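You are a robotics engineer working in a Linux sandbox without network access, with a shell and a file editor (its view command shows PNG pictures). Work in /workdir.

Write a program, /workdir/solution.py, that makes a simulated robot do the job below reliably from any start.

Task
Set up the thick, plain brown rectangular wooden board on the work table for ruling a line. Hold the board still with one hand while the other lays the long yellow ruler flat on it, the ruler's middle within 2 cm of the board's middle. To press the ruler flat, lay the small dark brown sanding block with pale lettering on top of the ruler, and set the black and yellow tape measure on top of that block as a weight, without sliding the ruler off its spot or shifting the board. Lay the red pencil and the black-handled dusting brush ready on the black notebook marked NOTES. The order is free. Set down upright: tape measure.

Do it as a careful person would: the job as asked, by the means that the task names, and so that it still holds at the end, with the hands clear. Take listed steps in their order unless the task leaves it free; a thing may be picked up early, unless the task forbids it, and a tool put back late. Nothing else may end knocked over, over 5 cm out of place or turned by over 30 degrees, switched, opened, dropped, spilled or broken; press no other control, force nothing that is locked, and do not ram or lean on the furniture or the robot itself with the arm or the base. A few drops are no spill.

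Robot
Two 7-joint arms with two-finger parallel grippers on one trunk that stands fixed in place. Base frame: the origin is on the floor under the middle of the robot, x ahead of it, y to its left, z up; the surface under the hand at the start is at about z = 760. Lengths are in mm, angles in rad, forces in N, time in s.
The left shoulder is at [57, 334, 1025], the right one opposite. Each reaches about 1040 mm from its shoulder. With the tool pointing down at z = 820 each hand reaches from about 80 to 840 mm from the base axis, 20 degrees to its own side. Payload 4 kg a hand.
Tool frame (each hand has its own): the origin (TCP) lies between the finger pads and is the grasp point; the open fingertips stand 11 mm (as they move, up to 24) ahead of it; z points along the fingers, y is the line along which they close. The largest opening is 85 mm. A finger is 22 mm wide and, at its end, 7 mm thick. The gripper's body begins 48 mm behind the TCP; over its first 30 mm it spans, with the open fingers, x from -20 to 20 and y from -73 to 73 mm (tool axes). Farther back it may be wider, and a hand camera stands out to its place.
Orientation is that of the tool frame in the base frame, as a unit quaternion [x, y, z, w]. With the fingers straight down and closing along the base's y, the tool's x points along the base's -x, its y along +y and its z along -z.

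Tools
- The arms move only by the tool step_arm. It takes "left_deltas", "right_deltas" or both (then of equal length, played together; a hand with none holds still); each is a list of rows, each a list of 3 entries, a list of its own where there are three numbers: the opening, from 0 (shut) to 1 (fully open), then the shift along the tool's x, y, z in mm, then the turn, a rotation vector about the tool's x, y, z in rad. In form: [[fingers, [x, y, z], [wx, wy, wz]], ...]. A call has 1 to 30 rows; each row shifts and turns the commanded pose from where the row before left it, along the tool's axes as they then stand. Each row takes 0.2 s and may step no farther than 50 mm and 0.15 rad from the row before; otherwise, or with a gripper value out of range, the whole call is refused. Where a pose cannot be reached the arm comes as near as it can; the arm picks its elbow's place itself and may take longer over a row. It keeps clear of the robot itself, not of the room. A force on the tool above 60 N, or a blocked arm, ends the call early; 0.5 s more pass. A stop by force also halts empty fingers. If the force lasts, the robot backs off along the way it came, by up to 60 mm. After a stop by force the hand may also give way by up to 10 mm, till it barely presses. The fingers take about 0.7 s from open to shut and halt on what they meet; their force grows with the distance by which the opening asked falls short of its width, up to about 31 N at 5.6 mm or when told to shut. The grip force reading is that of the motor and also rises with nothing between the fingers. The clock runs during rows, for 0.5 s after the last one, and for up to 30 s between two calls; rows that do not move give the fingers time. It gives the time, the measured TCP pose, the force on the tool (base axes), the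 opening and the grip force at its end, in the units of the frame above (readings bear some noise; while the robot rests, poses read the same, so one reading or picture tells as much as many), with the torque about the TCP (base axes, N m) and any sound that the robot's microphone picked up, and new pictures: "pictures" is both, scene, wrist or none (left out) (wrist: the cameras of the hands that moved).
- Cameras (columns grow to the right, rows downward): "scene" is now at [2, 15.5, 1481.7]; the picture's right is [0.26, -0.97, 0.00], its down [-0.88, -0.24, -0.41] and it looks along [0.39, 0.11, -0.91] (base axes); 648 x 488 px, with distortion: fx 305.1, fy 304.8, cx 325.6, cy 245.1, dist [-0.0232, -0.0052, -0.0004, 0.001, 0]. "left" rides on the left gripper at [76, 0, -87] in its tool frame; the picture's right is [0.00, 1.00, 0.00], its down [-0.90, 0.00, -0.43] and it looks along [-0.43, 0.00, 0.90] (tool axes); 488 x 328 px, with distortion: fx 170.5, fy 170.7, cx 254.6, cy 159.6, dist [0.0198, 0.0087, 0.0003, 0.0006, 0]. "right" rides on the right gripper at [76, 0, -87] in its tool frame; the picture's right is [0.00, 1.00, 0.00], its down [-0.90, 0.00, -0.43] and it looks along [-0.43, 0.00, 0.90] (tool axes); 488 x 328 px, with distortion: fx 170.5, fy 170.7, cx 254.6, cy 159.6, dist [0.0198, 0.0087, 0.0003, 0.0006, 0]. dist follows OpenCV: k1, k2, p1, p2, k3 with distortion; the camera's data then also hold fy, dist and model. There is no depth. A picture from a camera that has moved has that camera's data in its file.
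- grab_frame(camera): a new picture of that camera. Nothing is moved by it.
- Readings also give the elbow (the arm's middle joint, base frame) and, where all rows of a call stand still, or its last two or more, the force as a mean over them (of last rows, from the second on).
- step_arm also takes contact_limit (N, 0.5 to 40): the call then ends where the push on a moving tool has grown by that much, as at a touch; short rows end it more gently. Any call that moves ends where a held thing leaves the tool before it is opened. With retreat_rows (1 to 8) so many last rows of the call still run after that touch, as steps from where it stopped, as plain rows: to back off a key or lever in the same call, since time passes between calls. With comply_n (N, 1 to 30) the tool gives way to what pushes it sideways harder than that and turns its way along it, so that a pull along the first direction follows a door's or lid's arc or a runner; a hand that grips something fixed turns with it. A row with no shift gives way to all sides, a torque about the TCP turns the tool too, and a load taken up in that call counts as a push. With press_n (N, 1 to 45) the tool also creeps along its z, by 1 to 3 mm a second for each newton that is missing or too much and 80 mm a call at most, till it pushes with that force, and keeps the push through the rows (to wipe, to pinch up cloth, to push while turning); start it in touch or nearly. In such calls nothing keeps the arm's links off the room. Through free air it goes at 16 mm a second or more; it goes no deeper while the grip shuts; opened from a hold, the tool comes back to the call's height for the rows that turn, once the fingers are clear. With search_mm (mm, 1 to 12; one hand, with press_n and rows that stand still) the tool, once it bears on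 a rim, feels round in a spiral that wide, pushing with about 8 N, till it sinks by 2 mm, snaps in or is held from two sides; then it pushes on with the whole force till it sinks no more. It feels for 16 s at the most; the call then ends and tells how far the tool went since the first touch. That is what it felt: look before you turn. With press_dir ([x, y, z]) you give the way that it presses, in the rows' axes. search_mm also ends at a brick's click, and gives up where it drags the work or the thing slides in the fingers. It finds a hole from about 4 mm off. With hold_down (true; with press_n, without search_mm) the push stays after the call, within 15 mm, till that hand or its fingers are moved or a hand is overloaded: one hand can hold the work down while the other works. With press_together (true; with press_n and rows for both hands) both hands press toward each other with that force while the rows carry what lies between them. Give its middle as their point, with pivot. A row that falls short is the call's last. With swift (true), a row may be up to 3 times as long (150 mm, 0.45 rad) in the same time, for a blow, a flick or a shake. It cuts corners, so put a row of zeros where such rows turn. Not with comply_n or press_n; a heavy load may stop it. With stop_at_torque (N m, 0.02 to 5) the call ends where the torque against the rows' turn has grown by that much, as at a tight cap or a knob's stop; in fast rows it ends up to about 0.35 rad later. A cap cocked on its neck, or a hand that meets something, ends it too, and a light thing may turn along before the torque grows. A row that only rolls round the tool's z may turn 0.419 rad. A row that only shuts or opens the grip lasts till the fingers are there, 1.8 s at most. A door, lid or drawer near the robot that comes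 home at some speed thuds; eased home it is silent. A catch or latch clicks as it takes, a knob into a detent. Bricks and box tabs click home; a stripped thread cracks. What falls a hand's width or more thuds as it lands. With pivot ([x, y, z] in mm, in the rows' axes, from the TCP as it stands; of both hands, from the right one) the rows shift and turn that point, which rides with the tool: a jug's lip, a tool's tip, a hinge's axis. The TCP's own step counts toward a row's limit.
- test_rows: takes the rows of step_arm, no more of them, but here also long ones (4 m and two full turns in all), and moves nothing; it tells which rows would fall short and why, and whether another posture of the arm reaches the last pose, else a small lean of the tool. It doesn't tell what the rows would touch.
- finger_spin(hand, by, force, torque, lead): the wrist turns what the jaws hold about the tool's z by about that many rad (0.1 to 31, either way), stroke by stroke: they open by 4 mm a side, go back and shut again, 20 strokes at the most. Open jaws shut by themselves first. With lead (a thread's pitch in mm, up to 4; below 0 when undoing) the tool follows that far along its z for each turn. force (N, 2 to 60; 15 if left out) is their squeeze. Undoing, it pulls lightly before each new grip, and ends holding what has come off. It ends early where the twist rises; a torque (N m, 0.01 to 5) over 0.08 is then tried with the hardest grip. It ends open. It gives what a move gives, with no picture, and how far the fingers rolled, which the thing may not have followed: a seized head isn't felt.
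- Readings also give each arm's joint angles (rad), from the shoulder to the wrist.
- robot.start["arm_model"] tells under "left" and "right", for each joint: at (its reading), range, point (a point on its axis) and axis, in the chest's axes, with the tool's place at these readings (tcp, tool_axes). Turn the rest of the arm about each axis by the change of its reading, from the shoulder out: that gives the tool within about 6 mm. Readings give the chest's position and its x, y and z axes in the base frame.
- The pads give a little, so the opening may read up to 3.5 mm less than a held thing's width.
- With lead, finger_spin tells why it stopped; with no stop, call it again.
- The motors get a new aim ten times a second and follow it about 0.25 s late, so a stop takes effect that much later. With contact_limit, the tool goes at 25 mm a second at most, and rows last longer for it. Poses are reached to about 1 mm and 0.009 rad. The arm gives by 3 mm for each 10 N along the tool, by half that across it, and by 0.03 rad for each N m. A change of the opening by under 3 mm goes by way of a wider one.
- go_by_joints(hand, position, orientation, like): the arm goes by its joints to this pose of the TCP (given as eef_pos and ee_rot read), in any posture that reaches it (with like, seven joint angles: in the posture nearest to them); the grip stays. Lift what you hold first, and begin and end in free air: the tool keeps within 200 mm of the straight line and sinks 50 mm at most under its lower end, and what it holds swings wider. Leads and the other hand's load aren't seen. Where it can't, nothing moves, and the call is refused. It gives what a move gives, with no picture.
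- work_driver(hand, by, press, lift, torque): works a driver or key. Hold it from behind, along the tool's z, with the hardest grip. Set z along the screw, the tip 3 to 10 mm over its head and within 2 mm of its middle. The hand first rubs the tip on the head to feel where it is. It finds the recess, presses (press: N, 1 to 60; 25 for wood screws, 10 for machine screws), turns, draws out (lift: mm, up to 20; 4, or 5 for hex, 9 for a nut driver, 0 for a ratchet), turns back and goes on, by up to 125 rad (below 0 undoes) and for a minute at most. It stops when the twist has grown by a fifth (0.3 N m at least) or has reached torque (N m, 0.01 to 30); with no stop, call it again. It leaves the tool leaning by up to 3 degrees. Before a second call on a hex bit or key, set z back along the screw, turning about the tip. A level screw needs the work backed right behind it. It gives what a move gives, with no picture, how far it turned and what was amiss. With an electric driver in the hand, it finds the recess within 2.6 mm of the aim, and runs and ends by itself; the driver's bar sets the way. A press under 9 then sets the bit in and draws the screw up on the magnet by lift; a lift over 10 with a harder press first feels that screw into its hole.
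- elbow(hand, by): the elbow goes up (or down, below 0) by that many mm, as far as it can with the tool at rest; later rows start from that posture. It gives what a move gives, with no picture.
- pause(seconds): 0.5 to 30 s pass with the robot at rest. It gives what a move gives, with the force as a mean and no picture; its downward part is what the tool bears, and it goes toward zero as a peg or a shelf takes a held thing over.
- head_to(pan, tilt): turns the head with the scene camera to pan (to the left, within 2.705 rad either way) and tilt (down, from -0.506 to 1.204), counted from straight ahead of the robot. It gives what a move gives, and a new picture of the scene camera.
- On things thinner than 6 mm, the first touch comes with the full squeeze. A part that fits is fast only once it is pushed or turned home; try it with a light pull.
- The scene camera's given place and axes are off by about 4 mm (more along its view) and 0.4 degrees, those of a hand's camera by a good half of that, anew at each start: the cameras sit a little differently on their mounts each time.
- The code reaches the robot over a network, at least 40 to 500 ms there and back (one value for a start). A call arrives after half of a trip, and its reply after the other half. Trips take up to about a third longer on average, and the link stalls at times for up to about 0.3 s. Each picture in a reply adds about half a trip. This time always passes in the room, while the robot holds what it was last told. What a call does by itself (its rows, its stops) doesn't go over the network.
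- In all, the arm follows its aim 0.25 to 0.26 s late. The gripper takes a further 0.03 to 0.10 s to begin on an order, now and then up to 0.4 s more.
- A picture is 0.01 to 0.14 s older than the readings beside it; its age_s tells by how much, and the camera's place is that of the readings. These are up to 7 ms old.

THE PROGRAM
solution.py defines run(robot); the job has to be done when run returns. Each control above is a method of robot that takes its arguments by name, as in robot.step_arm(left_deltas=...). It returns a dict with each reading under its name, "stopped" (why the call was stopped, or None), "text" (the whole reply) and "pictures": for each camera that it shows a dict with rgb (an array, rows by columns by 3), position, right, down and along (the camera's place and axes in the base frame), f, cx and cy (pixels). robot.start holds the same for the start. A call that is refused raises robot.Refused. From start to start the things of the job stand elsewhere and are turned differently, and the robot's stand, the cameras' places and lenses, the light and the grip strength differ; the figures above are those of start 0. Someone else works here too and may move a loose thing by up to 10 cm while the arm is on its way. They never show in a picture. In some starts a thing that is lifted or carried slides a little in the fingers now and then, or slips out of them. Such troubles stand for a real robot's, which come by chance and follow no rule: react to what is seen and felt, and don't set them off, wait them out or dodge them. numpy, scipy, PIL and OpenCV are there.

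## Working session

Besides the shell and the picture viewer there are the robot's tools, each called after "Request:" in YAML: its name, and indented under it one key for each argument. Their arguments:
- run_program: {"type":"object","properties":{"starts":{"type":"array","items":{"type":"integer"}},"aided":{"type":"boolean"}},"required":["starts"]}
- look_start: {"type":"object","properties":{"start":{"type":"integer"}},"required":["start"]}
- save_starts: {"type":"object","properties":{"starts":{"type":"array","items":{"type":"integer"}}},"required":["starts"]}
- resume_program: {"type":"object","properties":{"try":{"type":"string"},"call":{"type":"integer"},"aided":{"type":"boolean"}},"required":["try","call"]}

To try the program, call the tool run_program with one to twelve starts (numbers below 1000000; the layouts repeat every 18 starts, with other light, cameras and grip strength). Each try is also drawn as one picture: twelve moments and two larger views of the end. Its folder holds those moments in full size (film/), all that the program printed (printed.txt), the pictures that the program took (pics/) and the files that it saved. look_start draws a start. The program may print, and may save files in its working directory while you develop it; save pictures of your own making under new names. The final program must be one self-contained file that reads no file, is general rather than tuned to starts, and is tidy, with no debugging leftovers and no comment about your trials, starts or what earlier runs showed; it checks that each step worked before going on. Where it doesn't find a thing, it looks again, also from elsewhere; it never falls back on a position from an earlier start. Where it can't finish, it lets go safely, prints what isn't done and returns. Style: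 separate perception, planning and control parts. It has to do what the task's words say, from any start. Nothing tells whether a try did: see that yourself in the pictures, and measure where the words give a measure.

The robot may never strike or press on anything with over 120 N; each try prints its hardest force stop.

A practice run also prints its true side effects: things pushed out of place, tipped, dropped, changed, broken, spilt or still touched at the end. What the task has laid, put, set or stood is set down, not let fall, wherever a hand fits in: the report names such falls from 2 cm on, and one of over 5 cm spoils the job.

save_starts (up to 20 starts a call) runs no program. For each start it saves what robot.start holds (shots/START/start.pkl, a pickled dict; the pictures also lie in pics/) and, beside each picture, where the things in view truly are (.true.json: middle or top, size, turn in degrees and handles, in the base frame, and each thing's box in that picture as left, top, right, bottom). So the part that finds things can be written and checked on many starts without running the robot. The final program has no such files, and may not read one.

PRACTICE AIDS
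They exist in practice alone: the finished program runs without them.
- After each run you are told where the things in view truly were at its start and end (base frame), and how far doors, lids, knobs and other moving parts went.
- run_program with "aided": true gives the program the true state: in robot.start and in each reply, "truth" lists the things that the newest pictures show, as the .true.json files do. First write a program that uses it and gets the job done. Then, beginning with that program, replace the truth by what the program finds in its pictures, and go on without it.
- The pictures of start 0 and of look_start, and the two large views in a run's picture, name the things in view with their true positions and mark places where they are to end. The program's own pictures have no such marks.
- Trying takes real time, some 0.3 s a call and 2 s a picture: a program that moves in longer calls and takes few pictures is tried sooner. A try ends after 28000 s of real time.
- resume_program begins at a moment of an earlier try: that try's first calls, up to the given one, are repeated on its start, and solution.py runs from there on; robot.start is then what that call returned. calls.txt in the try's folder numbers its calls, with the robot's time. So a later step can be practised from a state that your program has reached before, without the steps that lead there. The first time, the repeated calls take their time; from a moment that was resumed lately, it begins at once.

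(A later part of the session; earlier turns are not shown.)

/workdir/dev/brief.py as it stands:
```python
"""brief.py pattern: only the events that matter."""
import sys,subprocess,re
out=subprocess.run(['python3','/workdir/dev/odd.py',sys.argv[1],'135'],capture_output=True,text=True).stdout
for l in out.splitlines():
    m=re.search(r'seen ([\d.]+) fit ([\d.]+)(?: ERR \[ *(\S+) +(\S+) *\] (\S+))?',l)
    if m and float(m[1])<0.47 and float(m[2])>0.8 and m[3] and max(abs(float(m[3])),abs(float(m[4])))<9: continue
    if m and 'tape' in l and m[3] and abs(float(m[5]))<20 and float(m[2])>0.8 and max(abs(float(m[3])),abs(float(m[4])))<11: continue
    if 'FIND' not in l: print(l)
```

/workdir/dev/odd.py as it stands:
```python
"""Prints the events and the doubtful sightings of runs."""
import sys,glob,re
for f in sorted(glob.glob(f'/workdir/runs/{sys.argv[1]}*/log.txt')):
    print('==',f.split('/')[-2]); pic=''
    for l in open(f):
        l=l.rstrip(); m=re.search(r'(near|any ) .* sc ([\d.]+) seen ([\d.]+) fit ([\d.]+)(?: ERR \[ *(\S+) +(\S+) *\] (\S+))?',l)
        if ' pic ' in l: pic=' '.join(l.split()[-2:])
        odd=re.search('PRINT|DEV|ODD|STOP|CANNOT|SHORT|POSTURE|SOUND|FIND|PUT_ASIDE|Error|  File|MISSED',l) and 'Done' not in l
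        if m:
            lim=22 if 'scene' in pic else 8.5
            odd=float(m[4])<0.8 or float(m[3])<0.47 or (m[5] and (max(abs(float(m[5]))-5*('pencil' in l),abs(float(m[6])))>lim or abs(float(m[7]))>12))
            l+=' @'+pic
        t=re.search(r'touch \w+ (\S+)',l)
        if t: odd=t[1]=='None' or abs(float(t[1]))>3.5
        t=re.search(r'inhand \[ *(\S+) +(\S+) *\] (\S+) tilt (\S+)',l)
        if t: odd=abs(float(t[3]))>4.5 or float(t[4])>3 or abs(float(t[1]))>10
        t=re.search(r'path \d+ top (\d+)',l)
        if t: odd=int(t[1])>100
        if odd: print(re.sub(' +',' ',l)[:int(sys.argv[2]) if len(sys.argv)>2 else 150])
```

Request:
run_program:
  starts: [106,108,110,114,116,121,122,113]
  aided: true

```text
start 106: the program ran to its end; ended at 258 s after 119 calls; force stops 0; side effects: none; picture: runs/021_start106/film.png
truly, at the start (base frame, mm): ruler middle [278.0, 337.0, 761.0], turned -90.0 degrees; mahogany blank middle [380.0, 130.0, 775.0], turned -90.0 degrees; sanding block middle [835.0, -280.0, 766.0], turned -86.0 degrees; tape measure middle [373.0, 286.0, 793.0], turned -83.0 degrees; pencil middle [360.0, -3.0, 764.0], turned -177.0 degrees; notebook middle [442.0, -152.0, 766.0], turned 82.0 degrees; dusting brush middle [697.0, 157.0, 771.0], turned -15.0 degrees; long hex key middle [685.0, 333.0, 766.0], turned -67.0 degrees; wrench case lid middle [670.0, 357.0, 765.0], turned to 180.0 degrees (shut 0.0, open 180.0); guitar pick middle [669.0, 364.0, 764.0], turned -85.0 degrees; long hex bit middle [725.0, 330.0, 783.0], turned -90.0 degrees; file case lid middle [671.0, 38.0, 763.0], turned to 180.0 degrees (shut 0.0, open 180.0); oil spray button middle [711.0, -150.0, 877.0], slid to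 -0.0 (shut 0.0, open 5.0); long hex bit middle [733.0, 330.0, 783.0], turned -90.0 degrees; long hex bit middle [741.0, 330.0, 783.0], turned -90.0 degrees; nut file middle [714.0, 33.0, 766.0], turned -89.0 degrees
truly, at the end (base frame, mm): ruler middle [379.0, 128.0, 791.0], turned -89.0 degrees; mahogany blank middle [380.0, 130.0, 775.0], turned -90.0 degrees; sanding block middle [380.0, 127.0, 799.0], turned 1.0 degrees; tape measure middle [378.0, 137.0, 839.0], turned -90.0 degrees; pencil middle [443.0, -173.0, 777.0], turned 173.0 degrees; notebook middle [442.0, -152.0, 766.0], turned 82.0 degrees; dusting brush middle [456.0, -122.0, 784.0], turned -8.0 degrees
truly, parts that move: wrench case lid turns from 0 (shut) to 180 (open) degrees: 180 at the start, 180 to 180 on the way, 180 at the end; file case lid turns from 0 (shut) to 180 (open) degrees: 180 at the start, 180 to 180 on the way, 180 at the end; oil spray button slides from 0 (shut) to 5 (open) mm: -0 at the start, -0 to -0 on the way, -0 at the end; sanitiser lid turns from 0 (shut) to 100 (open) degrees: -0 at the start, -0 to -0 on the way, -0 at the end; winder chuck turns from 0 (shut) to 360 (open) degrees: -0 at the start, -0 to -0 on the way, -0 at the end; sanitiser start button slides from 0 (shut) to 1 (open) mm: -0 at the start, -0 to -0 on the way, -0 at the end; winder trigger slides from 0 (shut) to 4 (open) mm: -0 at the start, -0 to -0 on the way, -0 at the end; sixth tuning peg turns from 0 (shut) to 360 (open) degrees: 0 at the start, 0 to 0 on the way, 0 at the end
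Done.

start 108: the program ran to its end; ended at 397 s after 183 calls; force stops 0; side effects: none; picture: runs/021_start108/film.png
truly, at the start (base frame, mm): ruler middle [226.0, 494.0, 761.0], turned -90.0 degrees; mahogany blank middle [309.0, 138.0, 775.0], turned -85.0 degrees; sanding block middle [785.0, -280.0, 766.0], turned -86.0 degrees; tape measure middle [368.0, 338.0, 793.0], turned -111.0 degrees; pencil middle [403.0, -4.0, 764.0], turned -169.0 degrees; notebook middle [362.0, -157.0, 766.0], turned 61.0 degrees; dusting brush middle [647.0, 157.0, 771.0], turned -15.0 degrees; oil spray button middle [660.0, -150.0, 877.0], slid to -0.0 (shut 0.0, open 5.0); microfibre cloth middle [591.0, -94.0, 778.0], its own corners [[521.0, -35.0, 793.0], [537.0, -167.0, 763.0], [678.0, -109.0, 777.0], [642.0, -43.0, 786.0]], 43% lying open; fretboard oil bottle middle [660.0, -150.0, 813.0], turned 175.0 degrees; parts box lid middle [710.0, -138.0, 783.0], turned -84.0 degrees; small parts box middle [710.0, -138.0, 770.0], turned -84.0 degrees; wax block middle [738.0, -165.0, 770.0], turned -90.0 degrees; file case lid middle [621.0, 38.0, 763.0], turned to 180.0 degrees (shut 0.0, open 180.0); radius gauge middle [752.0, -88.0, 765.0], turned 5.0 degrees; file case middle [679.0, 38.0, 766.0], turned -90.0 degrees
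truly, at the end (base frame, mm): ruler middle [313.0, 140.0, 791.0], turned -84.0 degrees; mahogany blank middle [309.0, 138.0, 775.0], turned -85.0 degrees; sanding block middle [317.0, 146.0, 799.0], turned 6.0 degrees; tape measure middle [317.0, 151.0, 839.0], turned -85.0 degrees; pencil middle [380.0, -135.0, 777.0], turned 151.0 degrees; notebook middle [362.0, -157.0, 766.0], turned 61.0 degrees; dusting brush middle [356.0, -184.0, 784.0], turned -29.0 degrees; winder chuck middle [604.0, 546.0, 785.0], turned to -0.0 degrees (shut 0.0, open 360.0); grey table runner middle [587.0, 520.0, 761.0], turned -93.0 degrees
truly, parts that move: oil spray button slides from 0 (shut) to 5 (open) mm: -0 at the start, -0 to -0 on the way, -0 at the end; file case lid turns from 0 (shut) to 180 (open) degrees: 180 at the start, 180 to 180 on the way, 180 at the end; winder chuck turns from 0 (shut) to 360 (open) degrees: -0 at the start, -0 to -0 on the way, -0 at the end; wrench case lid turns from 0 (shut) to 180 (open) degrees: 180 at the start, 180 to 180 on the way, 180 at the end; sanitiser lid turns from 0 (shut) to 100 (open) degrees: -0 at the start, -0 to -0 on the way, -0 at the end; sanitiser start button slides from 0 (shut) to 1 (open) mm: -0 at the start, -0 to -0 on the way, -0 at the end; sixth tuning peg turns from 0 (shut) to 360 (open) degrees: 0 at the start, 0 to 0 on the way, 0 at the end; fifth tuning peg turns from 0 (shut) to 360 (open) degrees: 0 at the start, 0 to 0 on the way, 0 at the end
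Setback: the pencil has moved.
Setback: the ruler slipped out of the fingers.
Setback: the ruler slipped out of the fingers.
Done.

start 110: the program ran to its end; ended at 285 s after 122 calls; force stops 0; side effects: none; picture: runs/021_start110/film.png
truly, at the start (base frame, mm): ruler middle [306.0, 521.0, 761.0], turned -90.0 degrees; mahogany blank middle [330.0, 80.0, 775.0], turned -90.0 degrees; sanding block middle [785.0, -330.0, 766.0], turned -86.0 degrees; tape measure middle [340.0, 241.0, 793.0], turned -81.0 degrees; pencil middle [201.0, 149.0, 764.0], turned 92.0 degrees; notebook middle [344.0, -209.0, 766.0], turned -55.0 degrees; dusting brush middle [647.0, 107.0, 771.0], turned -15.0 degrees; oil spray button middle [660.0, -200.0, 877.0], slid to -0.0 (shut 0.0, open 5.0); microfibre cloth middle [591.0, -144.0, 778.0], its own corners [[521.0, -85.0, 793.0], [537.0, -217.0, 763.0], [678.0, -159.0, 777.0], [642.0, -93.0, 786.0]], 43% lying open; fretboard oil bottle middle [660.0, -200.0, 813.0], turned 175.0 degrees; file case lid middle [621.0, -12.0, 763.0], turned to 180.0 degrees (shut 0.0, open 180.0); parts box lid middle [710.0, -188.0, 783.0], turned -84.0 degrees; small parts box middle [710.0, -188.0, 770.0], turned -84.0 degrees; nut file middle [664.0, -17.0, 766.0], turned -89.0 degrees; file case middle [679.0, -12.0, 766.0], turned -90.0 degrees; nut file middle [679.0, -15.0, 766.0], turned -90.0 degrees
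truly, at the end (base frame, mm): ruler middle [328.0, 81.0, 791.0], turned -89.0 degrees; mahogany blank middle [330.0, 80.0, 775.0], turned -90.0 degrees; sanding block middle [326.0, 82.0, 799.0], turned 1.0 degrees; tape measure middle [321.0, 82.0, 839.0], turned 91.0 degrees; pencil middle [334.0, -191.0, 777.0], turned 35.0 degrees; notebook middle [344.0, -209.0, 766.0], turned -55.0 degrees; dusting brush middle [364.0, -228.0, 784.0], turned 35.0 degrees; bench tuner middle [510.0, 925.0, 777.0], turned -82.0 degrees
truly, parts that move: oil spray button slides from 0 (shut) to 5 (open) mm: -0 at the start, -0 to -0 on the way, -0 at the end; file case lid turns from 0 (shut) to 180 (open) degrees: 180 at the start, 180 to 180 on the way, 180 at the end; wrench case lid turns from 0 (shut) to 180 (open) degrees: 180 at the start, 180 to 180 on the way, 180 at the end; sanitiser lid turns from 0 (shut) to 100 (open) degrees: -0 at the start, -0 to -0 on the way, -0 at the end; sanitiser start button slides from 0 (shut) to 1 (open) mm: -0 at the start, -0 to -0 on the way, -0 at the end; winder chuck turns from 0 (shut) to 360 (open) degrees: -0 at the start, -0 to -0 on the way, -0 at the end; winder trigger slides from 0 (shut) to 4 (open) mm: -0 at the start, -0 to -0 on the way, -0 at the end; sixth tuning peg turns from 0 (shut) to 360 (open) degrees: 0 at the start, 0 to 0 on the way, 0 at the end
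Done.

start 114: the program ran to its end; ended at 348 s after 141 calls; force stops 0; side effects: none; picture: runs/021_start114/film.png
truly, at the start (base frame, mm): ruler middle [351.0, 556.0, 761.0], turned -90.0 degrees; mahogany blank middle [312.0, 95.0, 775.0], turned 12.0 degrees; sanding block middle [785.0, -280.0, 766.0], turned -86.0 degrees; tape measure middle [331.0, 243.0, 793.0], turned -41.0 degrees; pencil middle [401.0, -13.0, 764.0], turned -179.0 degrees; notebook middle [340.0, -158.0, 766.0], turned -101.0 degrees; dusting brush middle [647.0, 157.0, 771.0], turned -15.0 degrees; long hex key middle [635.0, 333.0, 766.0], turned -67.0 degrees; wrench case lid middle [620.0, 357.0, 765.0], turned to 180.0 degrees (shut 0.0, open 180.0); guitar pick middle [619.0, 363.0, 764.0], turned -85.0 degrees; long hex bit middle [675.0, 330.0, 783.0], turned -90.0 degrees; long hex bit middle [683.0, 330.0, 783.0], turned -90.0 degrees; long hex bit middle [691.0, 330.0, 783.0], turned -90.0 degrees; short hex bit middle [694.0, 386.0, 784.0], turned -90.0 degrees; truss rod wrench middle [711.0, 359.0, 784.0], turned -90.0 degrees; sanitiser lid middle [604.0, 474.0, 781.0], turned to -0.0 degrees (shut 0.0, open 100.0)
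truly, at the end (base frame, mm): ruler middle [288.0, 121.0, 791.0], turned -168.0 degrees; mahogany blank middle [287.0, 123.0, 775.0], turned 12.0 degrees; sanding block middle [292.0, 120.0, 799.0], turned -78.0 degrees; tape measure middle [290.0, 121.0, 839.0], turned 12.0 degrees; pencil middle [339.0, -188.0, 777.0], turned 170.0 degrees; notebook middle [340.0, -158.0, 766.0], turned -101.0 degrees; dusting brush middle [350.0, -134.0, 784.0], turned -11.0 degrees; winder chuck middle [604.0, 546.0, 785.0], turned to -0.0 degrees (shut 0.0, open 360.0); grey table runner middle [587.0, 520.0, 761.0], turned -93.0 degrees
truly, parts that move: wrench case lid turns from 0 (shut) to 180 (open) degrees: 180 at the start, 180 to 180 on the way, 180 at the end; sanitiser lid turns from 0 (shut) to 100 (open) degrees: -0 at the start, -0 to -0 on the way, -0 at the end; oil spray button slides from 0 (shut) to 5 (open) mm: -0 at the start, -0 to -0 on the way, -0 at the end; winder chuck turns from 0 (shut) to 360 (open) degrees: -0 at the start, -0 to -0 on the way, -0 at the end; sanitiser start button slides from 0 (shut) to 1 (open) mm: -0 at the start, -0 to -0 on the way, -0 at the end; file case lid turns from 0 (shut) to 180 (open) degrees: 180 at the start, 180 to 180 on the way, 180 at the end; winder trigger slides from 0 (shut) to 4 (open) mm: -0 at the start, -0 to -0 on the way, -0 at the end; sixth tuning peg turns from 0 (shut) to 360 (open) degrees: 0 at the start, 0 to 0 on the way, 0 at the end
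Setback: the board has moved.
Done.

start 116: the program ran to its end; ended at 262 s after 120 calls; force stops 0; side effects: none; picture: runs/021_start116/film.png
truly, at the start (base frame, mm): ruler middle [848.0, 497.0, 761.0], turned -135.0 degrees; mahogany blank middle [674.0, 152.0, 775.0], turned -44.0 degrees; sanding block middle [746.0, -435.0, 766.0], turned -131.0 degrees; tape measure middle [682.0, 312.0, 793.0], turned 173.0 degrees; pencil middle [566.0, 135.0, 764.0], turned 139.0 degrees; notebook middle [538.0, -40.0, 766.0], turned 36.0 degrees; dusting brush middle [958.0, -28.0, 771.0], turned -60.0 degrees; oil spray button middle [750.0, -255.0, 877.0], slid to -0.0 (shut 0.0, open 5.0); microfibre cloth middle [741.0, -166.0, 778.0], its own corners [[732.0, -74.0, 793.0], [650.0, -179.0, 763.0], [792.0, -238.0, 777.0], [813.0, -166.0, 786.0]], 43% lying open; fretboard oil bottle middle [750.0, -255.0, 813.0], turned 130.0 degrees; parts box lid middle [793.0, -281.0, 783.0], turned -129.0 degrees; small parts box middle [793.0, -281.0, 770.0], turned -129.0 degrees; wax block middle [794.0, -321.0, 770.0], turned -135.0 degrees; file case lid middle [855.0, -94.0, 763.0], turned to 180.0 degrees (shut 0.0, open 180.0)
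truly, at the end (base frame, mm): ruler middle [672.0, 152.0, 791.0], turned 138.0 degrees; mahogany blank middle [674.0, 152.0, 775.0], turned -44.0 degrees; sanding block middle [675.0, 152.0, 799.0], turned -102.0 degrees; tape measure middle [683.0, 152.0, 839.0], turned 168.0 degrees; pencil middle [512.0, -58.0, 777.0], turned 126.0 degrees; notebook middle [538.0, -40.0, 766.0], turned 36.0 degrees; dusting brush middle [562.0, -25.0, 784.0], turned -55.0 degrees
truly, parts that move: oil spray button slides from 0 (shut) to 5 (open) mm: -0 at the start, -0 to -0 on the way, -0 at the end; file case lid turns from 0 (shut) to 180 (open) degrees: 180 at the start, 180 to 180 on the way, 180 at the end; wrench case lid turns from 0 (shut) to 180 (open) degrees: 180 at the start, 180 to 180 on the way, 180 at the end; sixth tuning peg turns from 0 (shut) to 360 (open) degrees: 0 at the start, 0 to 0 on the way, 0 at the end; fifth tuning peg turns from 0 (shut) to 360 (open) degrees: 0 at the start, 0 to 0 on the way, 0 at the end; fourth tuning peg turns from 0 (shut) to 360 (open) degrees: 0 at the start, 0 to 0 on the way, 0 at the end; third tuning peg turns from 0 (shut) to 360 (open) degrees: 0 at the start, 0 to 0 on the way, 0 at the end
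Done.

start 121: the program ran to its end; ended at 237 s after 106 calls; force stops 0; side effects: none; picture: runs/021_start121/film.png
truly, at the start (base frame, mm): ruler middle [438.0, 380.0, 761.0], turned -90.0 degrees; mahogany blank middle [414.0, 67.0, 775.0], turned 153.0 degrees; sanding block middle [885.0, -330.0, 766.0], turned -86.0 degrees; tape measure middle [310.0, 242.0, 793.0], turned -59.0 degrees; pencil middle [350.0, -141.0, 764.0], turned 90.0 degrees; notebook middle [473.0, -196.0, 766.0], turned -180.0 degrees; dusting brush middle [747.0, 107.0, 771.0], turned -15.0 degrees; oil spray button middle [761.0, -200.0, 877.0], slid to -0.0 (shut 0.0, open 5.0); microfibre cloth middle [691.0, -144.0, 778.0], its own corners [[621.0, -85.0, 793.0], [637.0, -217.0, 763.0], [779.0, -158.0, 777.0], [742.0, -93.0, 786.0]], 43% lying open; long hex key middle [735.0, 283.0, 766.0], turned -67.0 degrees; wrench case lid middle [720.0, 307.0, 765.0], turned to 180.0 degrees (shut 0.0, open 180.0); guitar pick middle [719.0, 314.0, 764.0], turned -85.0 degrees; fretboard oil bottle middle [761.0, -200.0, 813.0], turned 175.0 degrees; long hex bit middle [775.0, 280.0, 783.0], turned -90.0 degrees; long hex bit middle [783.0, 280.0, 783.0], turned -90.0 degrees; long hex bit middle [791.0, 280.0, 783.0], turned -90.0 degrees
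truly, at the end (base frame, mm): ruler middle [413.0, 69.0, 791.0], turned -27.0 degrees; mahogany blank middle [414.0, 67.0, 775.0], turned 153.0 degrees; sanding block middle [415.0, 67.0, 799.0], turned -116.0 degrees; tape measure middle [411.0, 71.0, 839.0], turned -27.0 degrees; pencil middle [445.0, -193.0, 777.0], turned 90.0 degrees; notebook middle [473.0, -196.0, 766.0], turned -180.0 degrees; dusting brush middle [498.0, -203.0, 784.0], turned -90.0 degrees
truly, parts that move: oil spray button slides from 0 (shut) to 5 (open) mm: -0 at the start, -0 to -0 on the way, -0 at the end; wrench case lid turns from 0 (shut) to 180 (open) degrees: 180 at the start, 180 to 180 on the way, 180 at the end; file case lid turns from 0 (shut) to 180 (open) degrees: 180 at the start, 180 to 180 on the way, 180 at the end; sanitiser lid turns from 0 (shut) to 100 (open) degrees: -0 at the start, -0 to -0 on the way, -0 at the end; winder chuck turns from 0 (shut) to 360 (open) degrees: -0 at the start, -0 to -0 on the way, -0 at the end; sanitiser start button slides from 0 (shut) to 1 (open) mm: -0 at the start, -0 to -0 on the way, -0 at the end; winder trigger slides from 0 (shut) to 4 (open) mm: -0 at the start, -0 to -0 on the way, -0 at the end; sixth tuning peg turns from 0 (shut) to 360 (open) degrees: 0 at the start, 0 to 0 on the way, 0 at the end
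Done.

start 122: the program ran to its end; ended at 293 s after 121 calls; force stops 0; side effects: none; picture: runs/021_start122/film.png
truly, at the start (base frame, mm): ruler middle [430.0, 577.0, 761.0], turned -90.0 degrees; mahogany blank middle [380.0, 80.0, 775.0], turned -90.0 degrees; sanding block middle [835.0, -330.0, 766.0], turned -86.0 degrees; tape measure middle [416.0, 261.0, 793.0], turned -180.0 degrees; pencil middle [267.0, 153.0, 764.0], turned -99.0 degrees; notebook middle [365.0, -170.0, 766.0], turned 39.0 degrees; dusting brush middle [697.0, 107.0, 771.0], turned -15.0 degrees; oil spray button middle [710.0, -200.0, 877.0], slid to -0.0 (shut 0.0, open 5.0); microfibre cloth middle [641.0, -144.0, 778.0], its own corners [[571.0, -85.0, 793.0], [587.0, -217.0, 763.0], [728.0, -159.0, 777.0], [692.0, -93.0, 786.0]], 43% lying open; fretboard oil bottle middle [710.0, -200.0, 813.0], turned 175.0 degrees; long hex key middle [685.0, 283.0, 766.0], turned -67.0 degrees; wrench case lid middle [670.0, 307.0, 765.0], turned to 180.0 degrees (shut 0.0, open 180.0); guitar pick middle [669.0, 313.0, 764.0], turned -85.0 degrees; long hex bit middle [725.0, 280.0, 783.0], turned -90.0 degrees; long hex bit middle [733.0, 280.0, 783.0], turned -90.0 degrees; long hex bit middle [741.0, 280.0, 783.0], turned -90.0 degrees
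truly, at the end (base frame, mm): ruler middle [377.0, 84.0, 791.0], turned -89.0 degrees; mahogany blank middle [380.0, 80.0, 775.0], turned -90.0 degrees; sanding block middle [377.0, 83.0, 799.0], turned 2.0 degrees; tape measure middle [380.0, 78.0, 839.0], turned 93.0 degrees; pencil middle [393.0, -150.0, 777.0], turned -51.0 degrees; notebook middle [365.0, -170.0, 766.0], turned 39.0 degrees; dusting brush middle [353.0, -190.0, 784.0], turned -51.0 degrees
truly, parts that move: oil spray button slides from 0 (shut) to 5 (open) mm: -0 at the start, -0 to -0 on the way, -0 at the end; wrench case lid turns from 0 (shut) to 180 (open) degrees: 180 at the start, 180 to 180 on the way, 180 at the end; file case lid turns from 0 (shut) to 180 (open) degrees: 180 at the start, 180 to 180 on the way, 180 at the end; sanitiser lid turns from 0 (shut) to 100 (open) degrees: -0 at the start, -0 to -0 on the way, -0 at the end; winder chuck turns from 0 (shut) to 360 (open) degrees: -0 at the start, -0 to -0 on the way, -0 at the end; sanitiser start button slides from 0 (shut) to 1 (open) mm: -0 at the start, -0 to -0 on the way, -0 at the end; winder trigger slides from 0 (shut) to 4 (open) mm: -0 at the start, -0 to -0 on the way, -0 at the end; sixth tuning peg turns from 0 (shut) to 360 (open) degrees: 0 at the start, 0 to 0 on the way, 0 at the end
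Done.

start 113: the program ran to its end; ended at 276 s after 122 calls; force stops 0; side effects: none; picture: runs/021_start113/film.png
truly, at the start (base frame, mm): ruler middle [246.0, 437.0, 761.0], turned -90.0 degrees; mahogany blank middle [336.0, 160.0, 775.0], turned -172.0 degrees; sanding block middle [835.0, -280.0, 766.0], turned -86.0 degrees; tape measure middle [450.0, 424.0, 793.0], turned -36.0 degrees; pencil middle [326.0, -71.0, 764.0], turned 78.0 degrees; notebook middle [454.0, -151.0, 766.0], turned -9.0 degrees; dusting brush middle [697.0, 157.0, 771.0], turned -15.0 degrees; oil spray button middle [711.0, -150.0, 877.0], slid to -0.0 (shut 0.0, open 5.0); microfibre cloth middle [641.0, -94.0, 778.0], its own corners [[571.0, -35.0, 793.0], [587.0, -167.0, 763.0], [729.0, -108.0, 777.0], [692.0, -43.0, 786.0]], 43% lying open; wrench case lid middle [670.0, 357.0, 765.0], turned to 180.0 degrees (shut 0.0, open 180.0); long hex key middle [685.0, 333.0, 766.0], turned -67.0 degrees; guitar pick middle [669.0, 364.0, 764.0], turned -85.0 degrees; sanitiser lid middle [653.0, 474.0, 781.0], turned to -0.0 degrees (shut 0.0, open 100.0); long hex bit middle [725.0, 330.0, 783.0], turned -90.0 degrees; fretboard oil bottle middle [711.0, -150.0, 813.0], turned 175.0 degrees; long hex bit middle [733.0, 330.0, 783.0], turned -90.0 degrees
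truly, at the end (base frame, mm): ruler middle [336.0, 163.0, 791.0], turned -172.0 degrees; mahogany blank middle [336.0, 160.0, 775.0], turned -172.0 degrees; sanding block middle [335.0, 167.0, 799.0], turned -82.0 degrees; tape measure middle [327.0, 169.0, 839.0], turned 9.0 degrees; pencil middle [425.0, -152.0, 777.0], turned 80.0 degrees; notebook middle [454.0, -151.0, 766.0], turned -9.0 degrees; dusting brush middle [479.0, -160.0, 784.0], turned -99.0 degrees
truly, parts that move: oil spray button slides from 0 (shut) to 5 (open) mm: -0 at the start, -0 to -0 on the way, -0 at the end; wrench case lid turns from 0 (shut) to 180 (open) degrees: 180 at the start, 180 to 180 on the way, 180 at the end; sanitiser lid turns from 0 (shut) to 100 (open) degrees: -0 at the start, -0 to -0 on the way, -0 at the end; winder chuck turns from 0 (shut) to 360 (open) degrees: -0 at the start, -0 to -0 on the way, -0 at the end; sanitiser start button slides from 0 (shut) to 1 (open) mm: -0 at the start, -0 to -0 on the way, -0 at the end; file case lid turns from 0 (shut) to 180 (open) degrees: 180 at the start, 180 to 180 on the way, 180 at the end; winder trigger slides from 0 (shut) to 4 (open) mm: -0 at the start, -0 to -0 on the way, -0 at the end; sixth tuning peg turns from 0 (shut) to 360 (open) degrees: 0 at the start, 0 to 0 on the way, 0 at the end
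Done.
```

```bash
cd /workdir; python3 dev/brief.py 021 | head -70
```

```text
== 021_start106
[ 49.3 #16] inhand [5.3 0.5] -0.3 tilt 10
[ 210.8 #89] inhand [-1.4 -0.6] -7.4 tilt 1
[ 215.0 #91] touch right 7.1 [-0.1 0.98 -0. 0.01 0.01]
[ 243.8 #104] inhand [-10.8 0.6] -20.0 tilt 1
[ 245.7 #105] touch left 20.5 [ 0.44 -3.31 -0.01 -0.01 -0. ]
== 021_start108
[ 38.6 #10] near pencil [349. 11.] 15 z760 sc 0.62 seen 0.38 fit 1.08 ERR [-0.3 10.1] 6 dz 0 tilt 0 @2 left
[ 38.6 #10] PRINT Setback: the pencil has moved.
[ 61.2 #23] inhand [1. 0.4] -0.4 tilt 13
[ 183.9 #76] STOP step_arm stopped in row 10 (left hand): the held thing left the tool; the commanded pose is now the measured one
[ 183.9 #76] MISSED left [-12.02 284.48 -11.69 -0.09 0. -0.01] [-0.43 0.41 0.15 2.35 -0.4 0.52 -0.63]
[ 185.3 #77] PRINT Setback: the ruler slipped out of the fingers.
[ 243.2 #100] STOP step_arm stopped in row 13 (left hand): the held thing left the tool; the commanded pose is now the measured one
[ 243.2 #100] MISSED left [ 0.11 194.59 0.91 -0.12 0. -0.01] [-0.08 0.34 0.18 2.41 -0.46 0.5 -0.88]
[ 244.6 #101] PRINT Setback: the ruler slipped out of the fingers.
[ 250.5 #104] CANNOT right [254.73 336.4 971.2 -3.16 -0.3 0. ]
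[ 343.8 #143] inhand [-0.9 0.3] -6.0 tilt 1
[ 348.7 #145] touch right 6.4 [ 0.49 -0.55 0. 0. 0. ]
== 021_start110
[ 54.3 #16] inhand [-5.7 0.4] -0.6 tilt 14
== 021_start113
[ 268.1 #112] near ruler [426. 179.] 10 z790 sc 0.66 seen 0.40 fit 1.18 ERR [-91.6 -2.9] 2 dz 0 tilt 0 @24 left
== 021_start114
[ 185.9 #68] PRINT Setback: the board has moved.
[ 339.6 #128] near ruler [291. 121.] 12 z790 sc 0.61 seen 0.55 fit 0.79 ERR [-3. 0.6] -0 dz 0 tilt 0 @28 left
== 021_start116
[ 16.2 #6] any tape m [674. 314.] 175 z760 sc 0.79 seen 1.00 fit 0.79 ERR [ 8. -0.7] 2 dz 0 tilt 1 @0 scene
[ 46.7 #16] inhand [-3.2 0.2] -0.1 tilt 5
[ 73.1 #30] path 470 top 152
[ 187.7 #78] DEV right [-0.1 1. -8.2 -0. 0. 0. ] [ 0.18 1.16 -0.43 0.73 -0.19 1.09 -1.81]
[ 249.8 #106] touch left -3.7 [ 1.21 -0.53 -0. 0. -0. ]
[ 261.9 #113] near tape m [675. 155.] 167 z806 sc 0.79 seen 1.00 fit 0.79 ERR [ 8.3 -0.9] -1 dz 0 tilt 1 @25 scene
== 021_start121
[ 48.6 #16] inhand [-2.3 -0.5] -0.7 tilt 8
[ 74.4 #30] path 510 top 102
[ 229.7 #97] near ruler [396. 76.] 153 z790 sc 0.62 seen 0.64 fit 0.74 ERR [-18.3 -1.5] -0 dz 0 tilt 0 @21 left
== 021_start122
[ 55.1 #16] inhand [ 4.2 -0.2] -1.4 tilt 13
```

```bash
cd /workdir; ls runs | tail -12; wc -l solution.py; grep "PLAN sanding" runs/020_start12/log.txt | head -5 | cut -c1-120; for f in runs/019*/log.txt runs/021*/log.txt; do echo -n "$(basename $(dirname $f)): "; awk '/PLAN/{t=$0; sub(/.*PLAN /,"",t); split(t,a," "); n=substr(a[1],1,4); c=(a[2]~/^[0-9]/)?a[2]:a[3]} / path /{printf "%s c%s h%s; ", n, c, $NF}' $f; echo; done
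```

```text
019_start4
020_start12
020_start15
020_start17
021_start106
021_start108
021_start110
021_start113
021_start114
021_start116
021_start121
021_start122
1735 solution.py
[ 346.9 #163] PLAN sanding block 0.9 right [ 3.14 -0.4   0.    0.  ] to [420. 143.] 78 793.0 hold None
[ 382.0 #180] PLAN sanding block 23.1 right [  3.14  -0.88   0.   -30.  ] to [420. 143.] 78 793.0 hold None
[ 393.9 #187] PLAN sanding block 41.9 right [3.14 0.32 0.   0.  ] to [420. 143.] 78 793.0 hold None
[ 405.4 #195] PLAN sanding block 32.4 right [  3.14  -0.32   0.   -30.  ] to [420. 143.] 78 793.0 hold None
[ 421.9 #204] PLAN sanding block 32.5 left [  0.     0.32   0.   -30.  ] to [420. 143.] 78 793.0 hold None
019_start10: penc c0.3 h30; dust c0.5 h77; rule c2.6 h45; sand c1.0 h50; tape c0.4 h63; 
019_start11: penc c0.1 h30; dust c0.4 h77; rule c3.4 h81; sand c0.3 h77; tape c0.2 h63; 
019_start3: penc c0.2 h30; dust c0.3 h77; tape c2.7 h20; rule c2.7 h45; sand c0.3 h54; tape c0.2 h63; 
019_start4: penc c0.1 h30; dust c0.3 h77; tape c1.9 h77; rule c2.4 h45; sand c0.3 h50; tape c0.2 h77; 
021_start106: penc c1.8 h30; dust c0.2 h77; tape c1.6 h17; rule c1.2 h45; sand c0.7 h54; tape c0.4 h63; 
021_start108: penc c2.3 h30; dust c0.1 h77; tape c1.2 h17; rule c1.0 h45; rule c1.1 h45; rule c1.6 h45; sand c0.5 h77; tape c0.3 h63; 
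021_start110: penc c0.3 h47; dust c0.4 h77; tape c2.2 h17; rule c1.0 h45; sand c0.6 h54; tape c0.5 h63; 
021_start113: penc c0.2 h30; dust c0.4 h77; tape c1.4 h17; rule c2.0 h45; sand c0.6 h54; tape c0.2 h63; 
021_start114: penc c0.2 h30; dust c0.2 h77; tape c5.2 h47; tape c3.4 h54; rule c2.4 h45; sand c0.4 h54; tape c0.2 h63; 
021_start116: penc c2.1 h30; dust c5.3 h152; tape c2.8 h47; rule c1.9 h45; sand c1.8 h54; tape c0.1 h63; 
021_start121: penc c0.1 h30; dust c0.6 h102; rule c2.4 h81; sand c0.9 h54; tape c0.2 h63; 
021_start122: penc c0.3 h77; dust c0.2 h77; tape c1.1 h17; rule c1.0 h45; sand c0.8 h77; tape c0.4 h63; 
```

View /workdir/runs/021_start116/film.png

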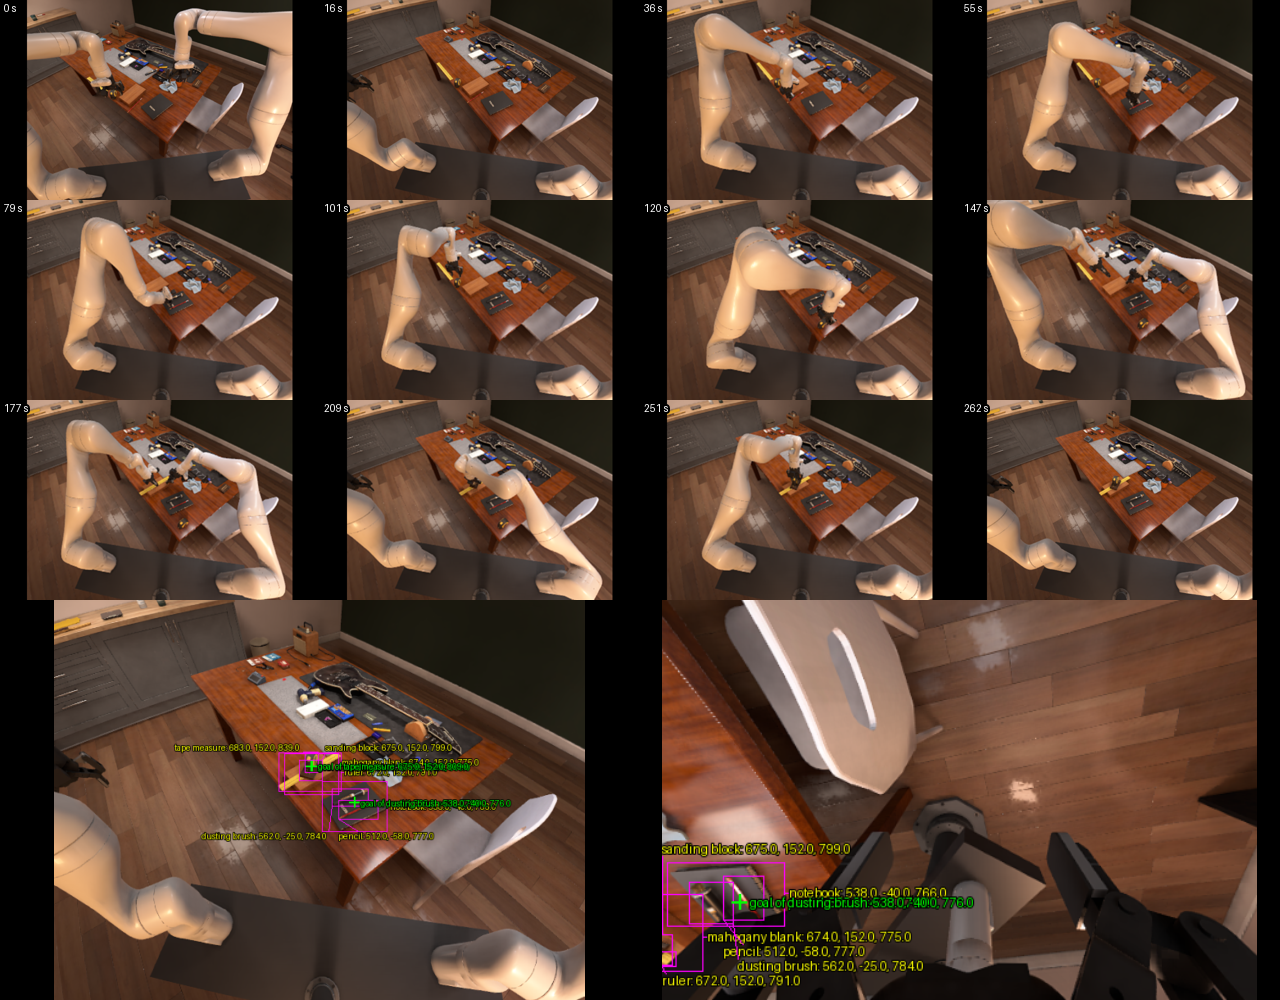

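```bash
cd /workdir && ls && wc -l src/*.py && cat dev/build.sh && ls runs | tail -20
```

```text
dev
pics
runs
shots
solution.py
src
src_v17
start0
view
    60 src/d_tail.py
   272 src/p1_model.py
   540 src/p2_perception.py
   363 src/p3_planning.py
   128 src/p4_control.py
   372 src/p5_job.py
   133 src/t5_job.py
    28 src/x_collect.py
    16 src/x_drop.py
    17 src/x_reach.py
    23 src/x_ruler.py
  1952 total
#!/bin/sh
# build.sh [final]
cd /workdir; cat src/p1_model.py src/p2_perception.py src/p3_planning.py src/p4_control.py src/p5_job.py > dev/lib.py
if [ "$1" = final ]; then cp dev/lib.py solution.py; else cat dev/lib.py src/d_tail.py > solution.py; fi
python3 -c "import ast;ast.parse(open('solution.py').read())"
017_start4
017_start5
017_start6
017_start7
017_start9
019_start10
019_start11
019_start3
019_start4
020_start12
020_start15
020_start17
021_start106
021_start108
021_start110
021_start113
021_start114
021_start116
021_start121
021_start122
```

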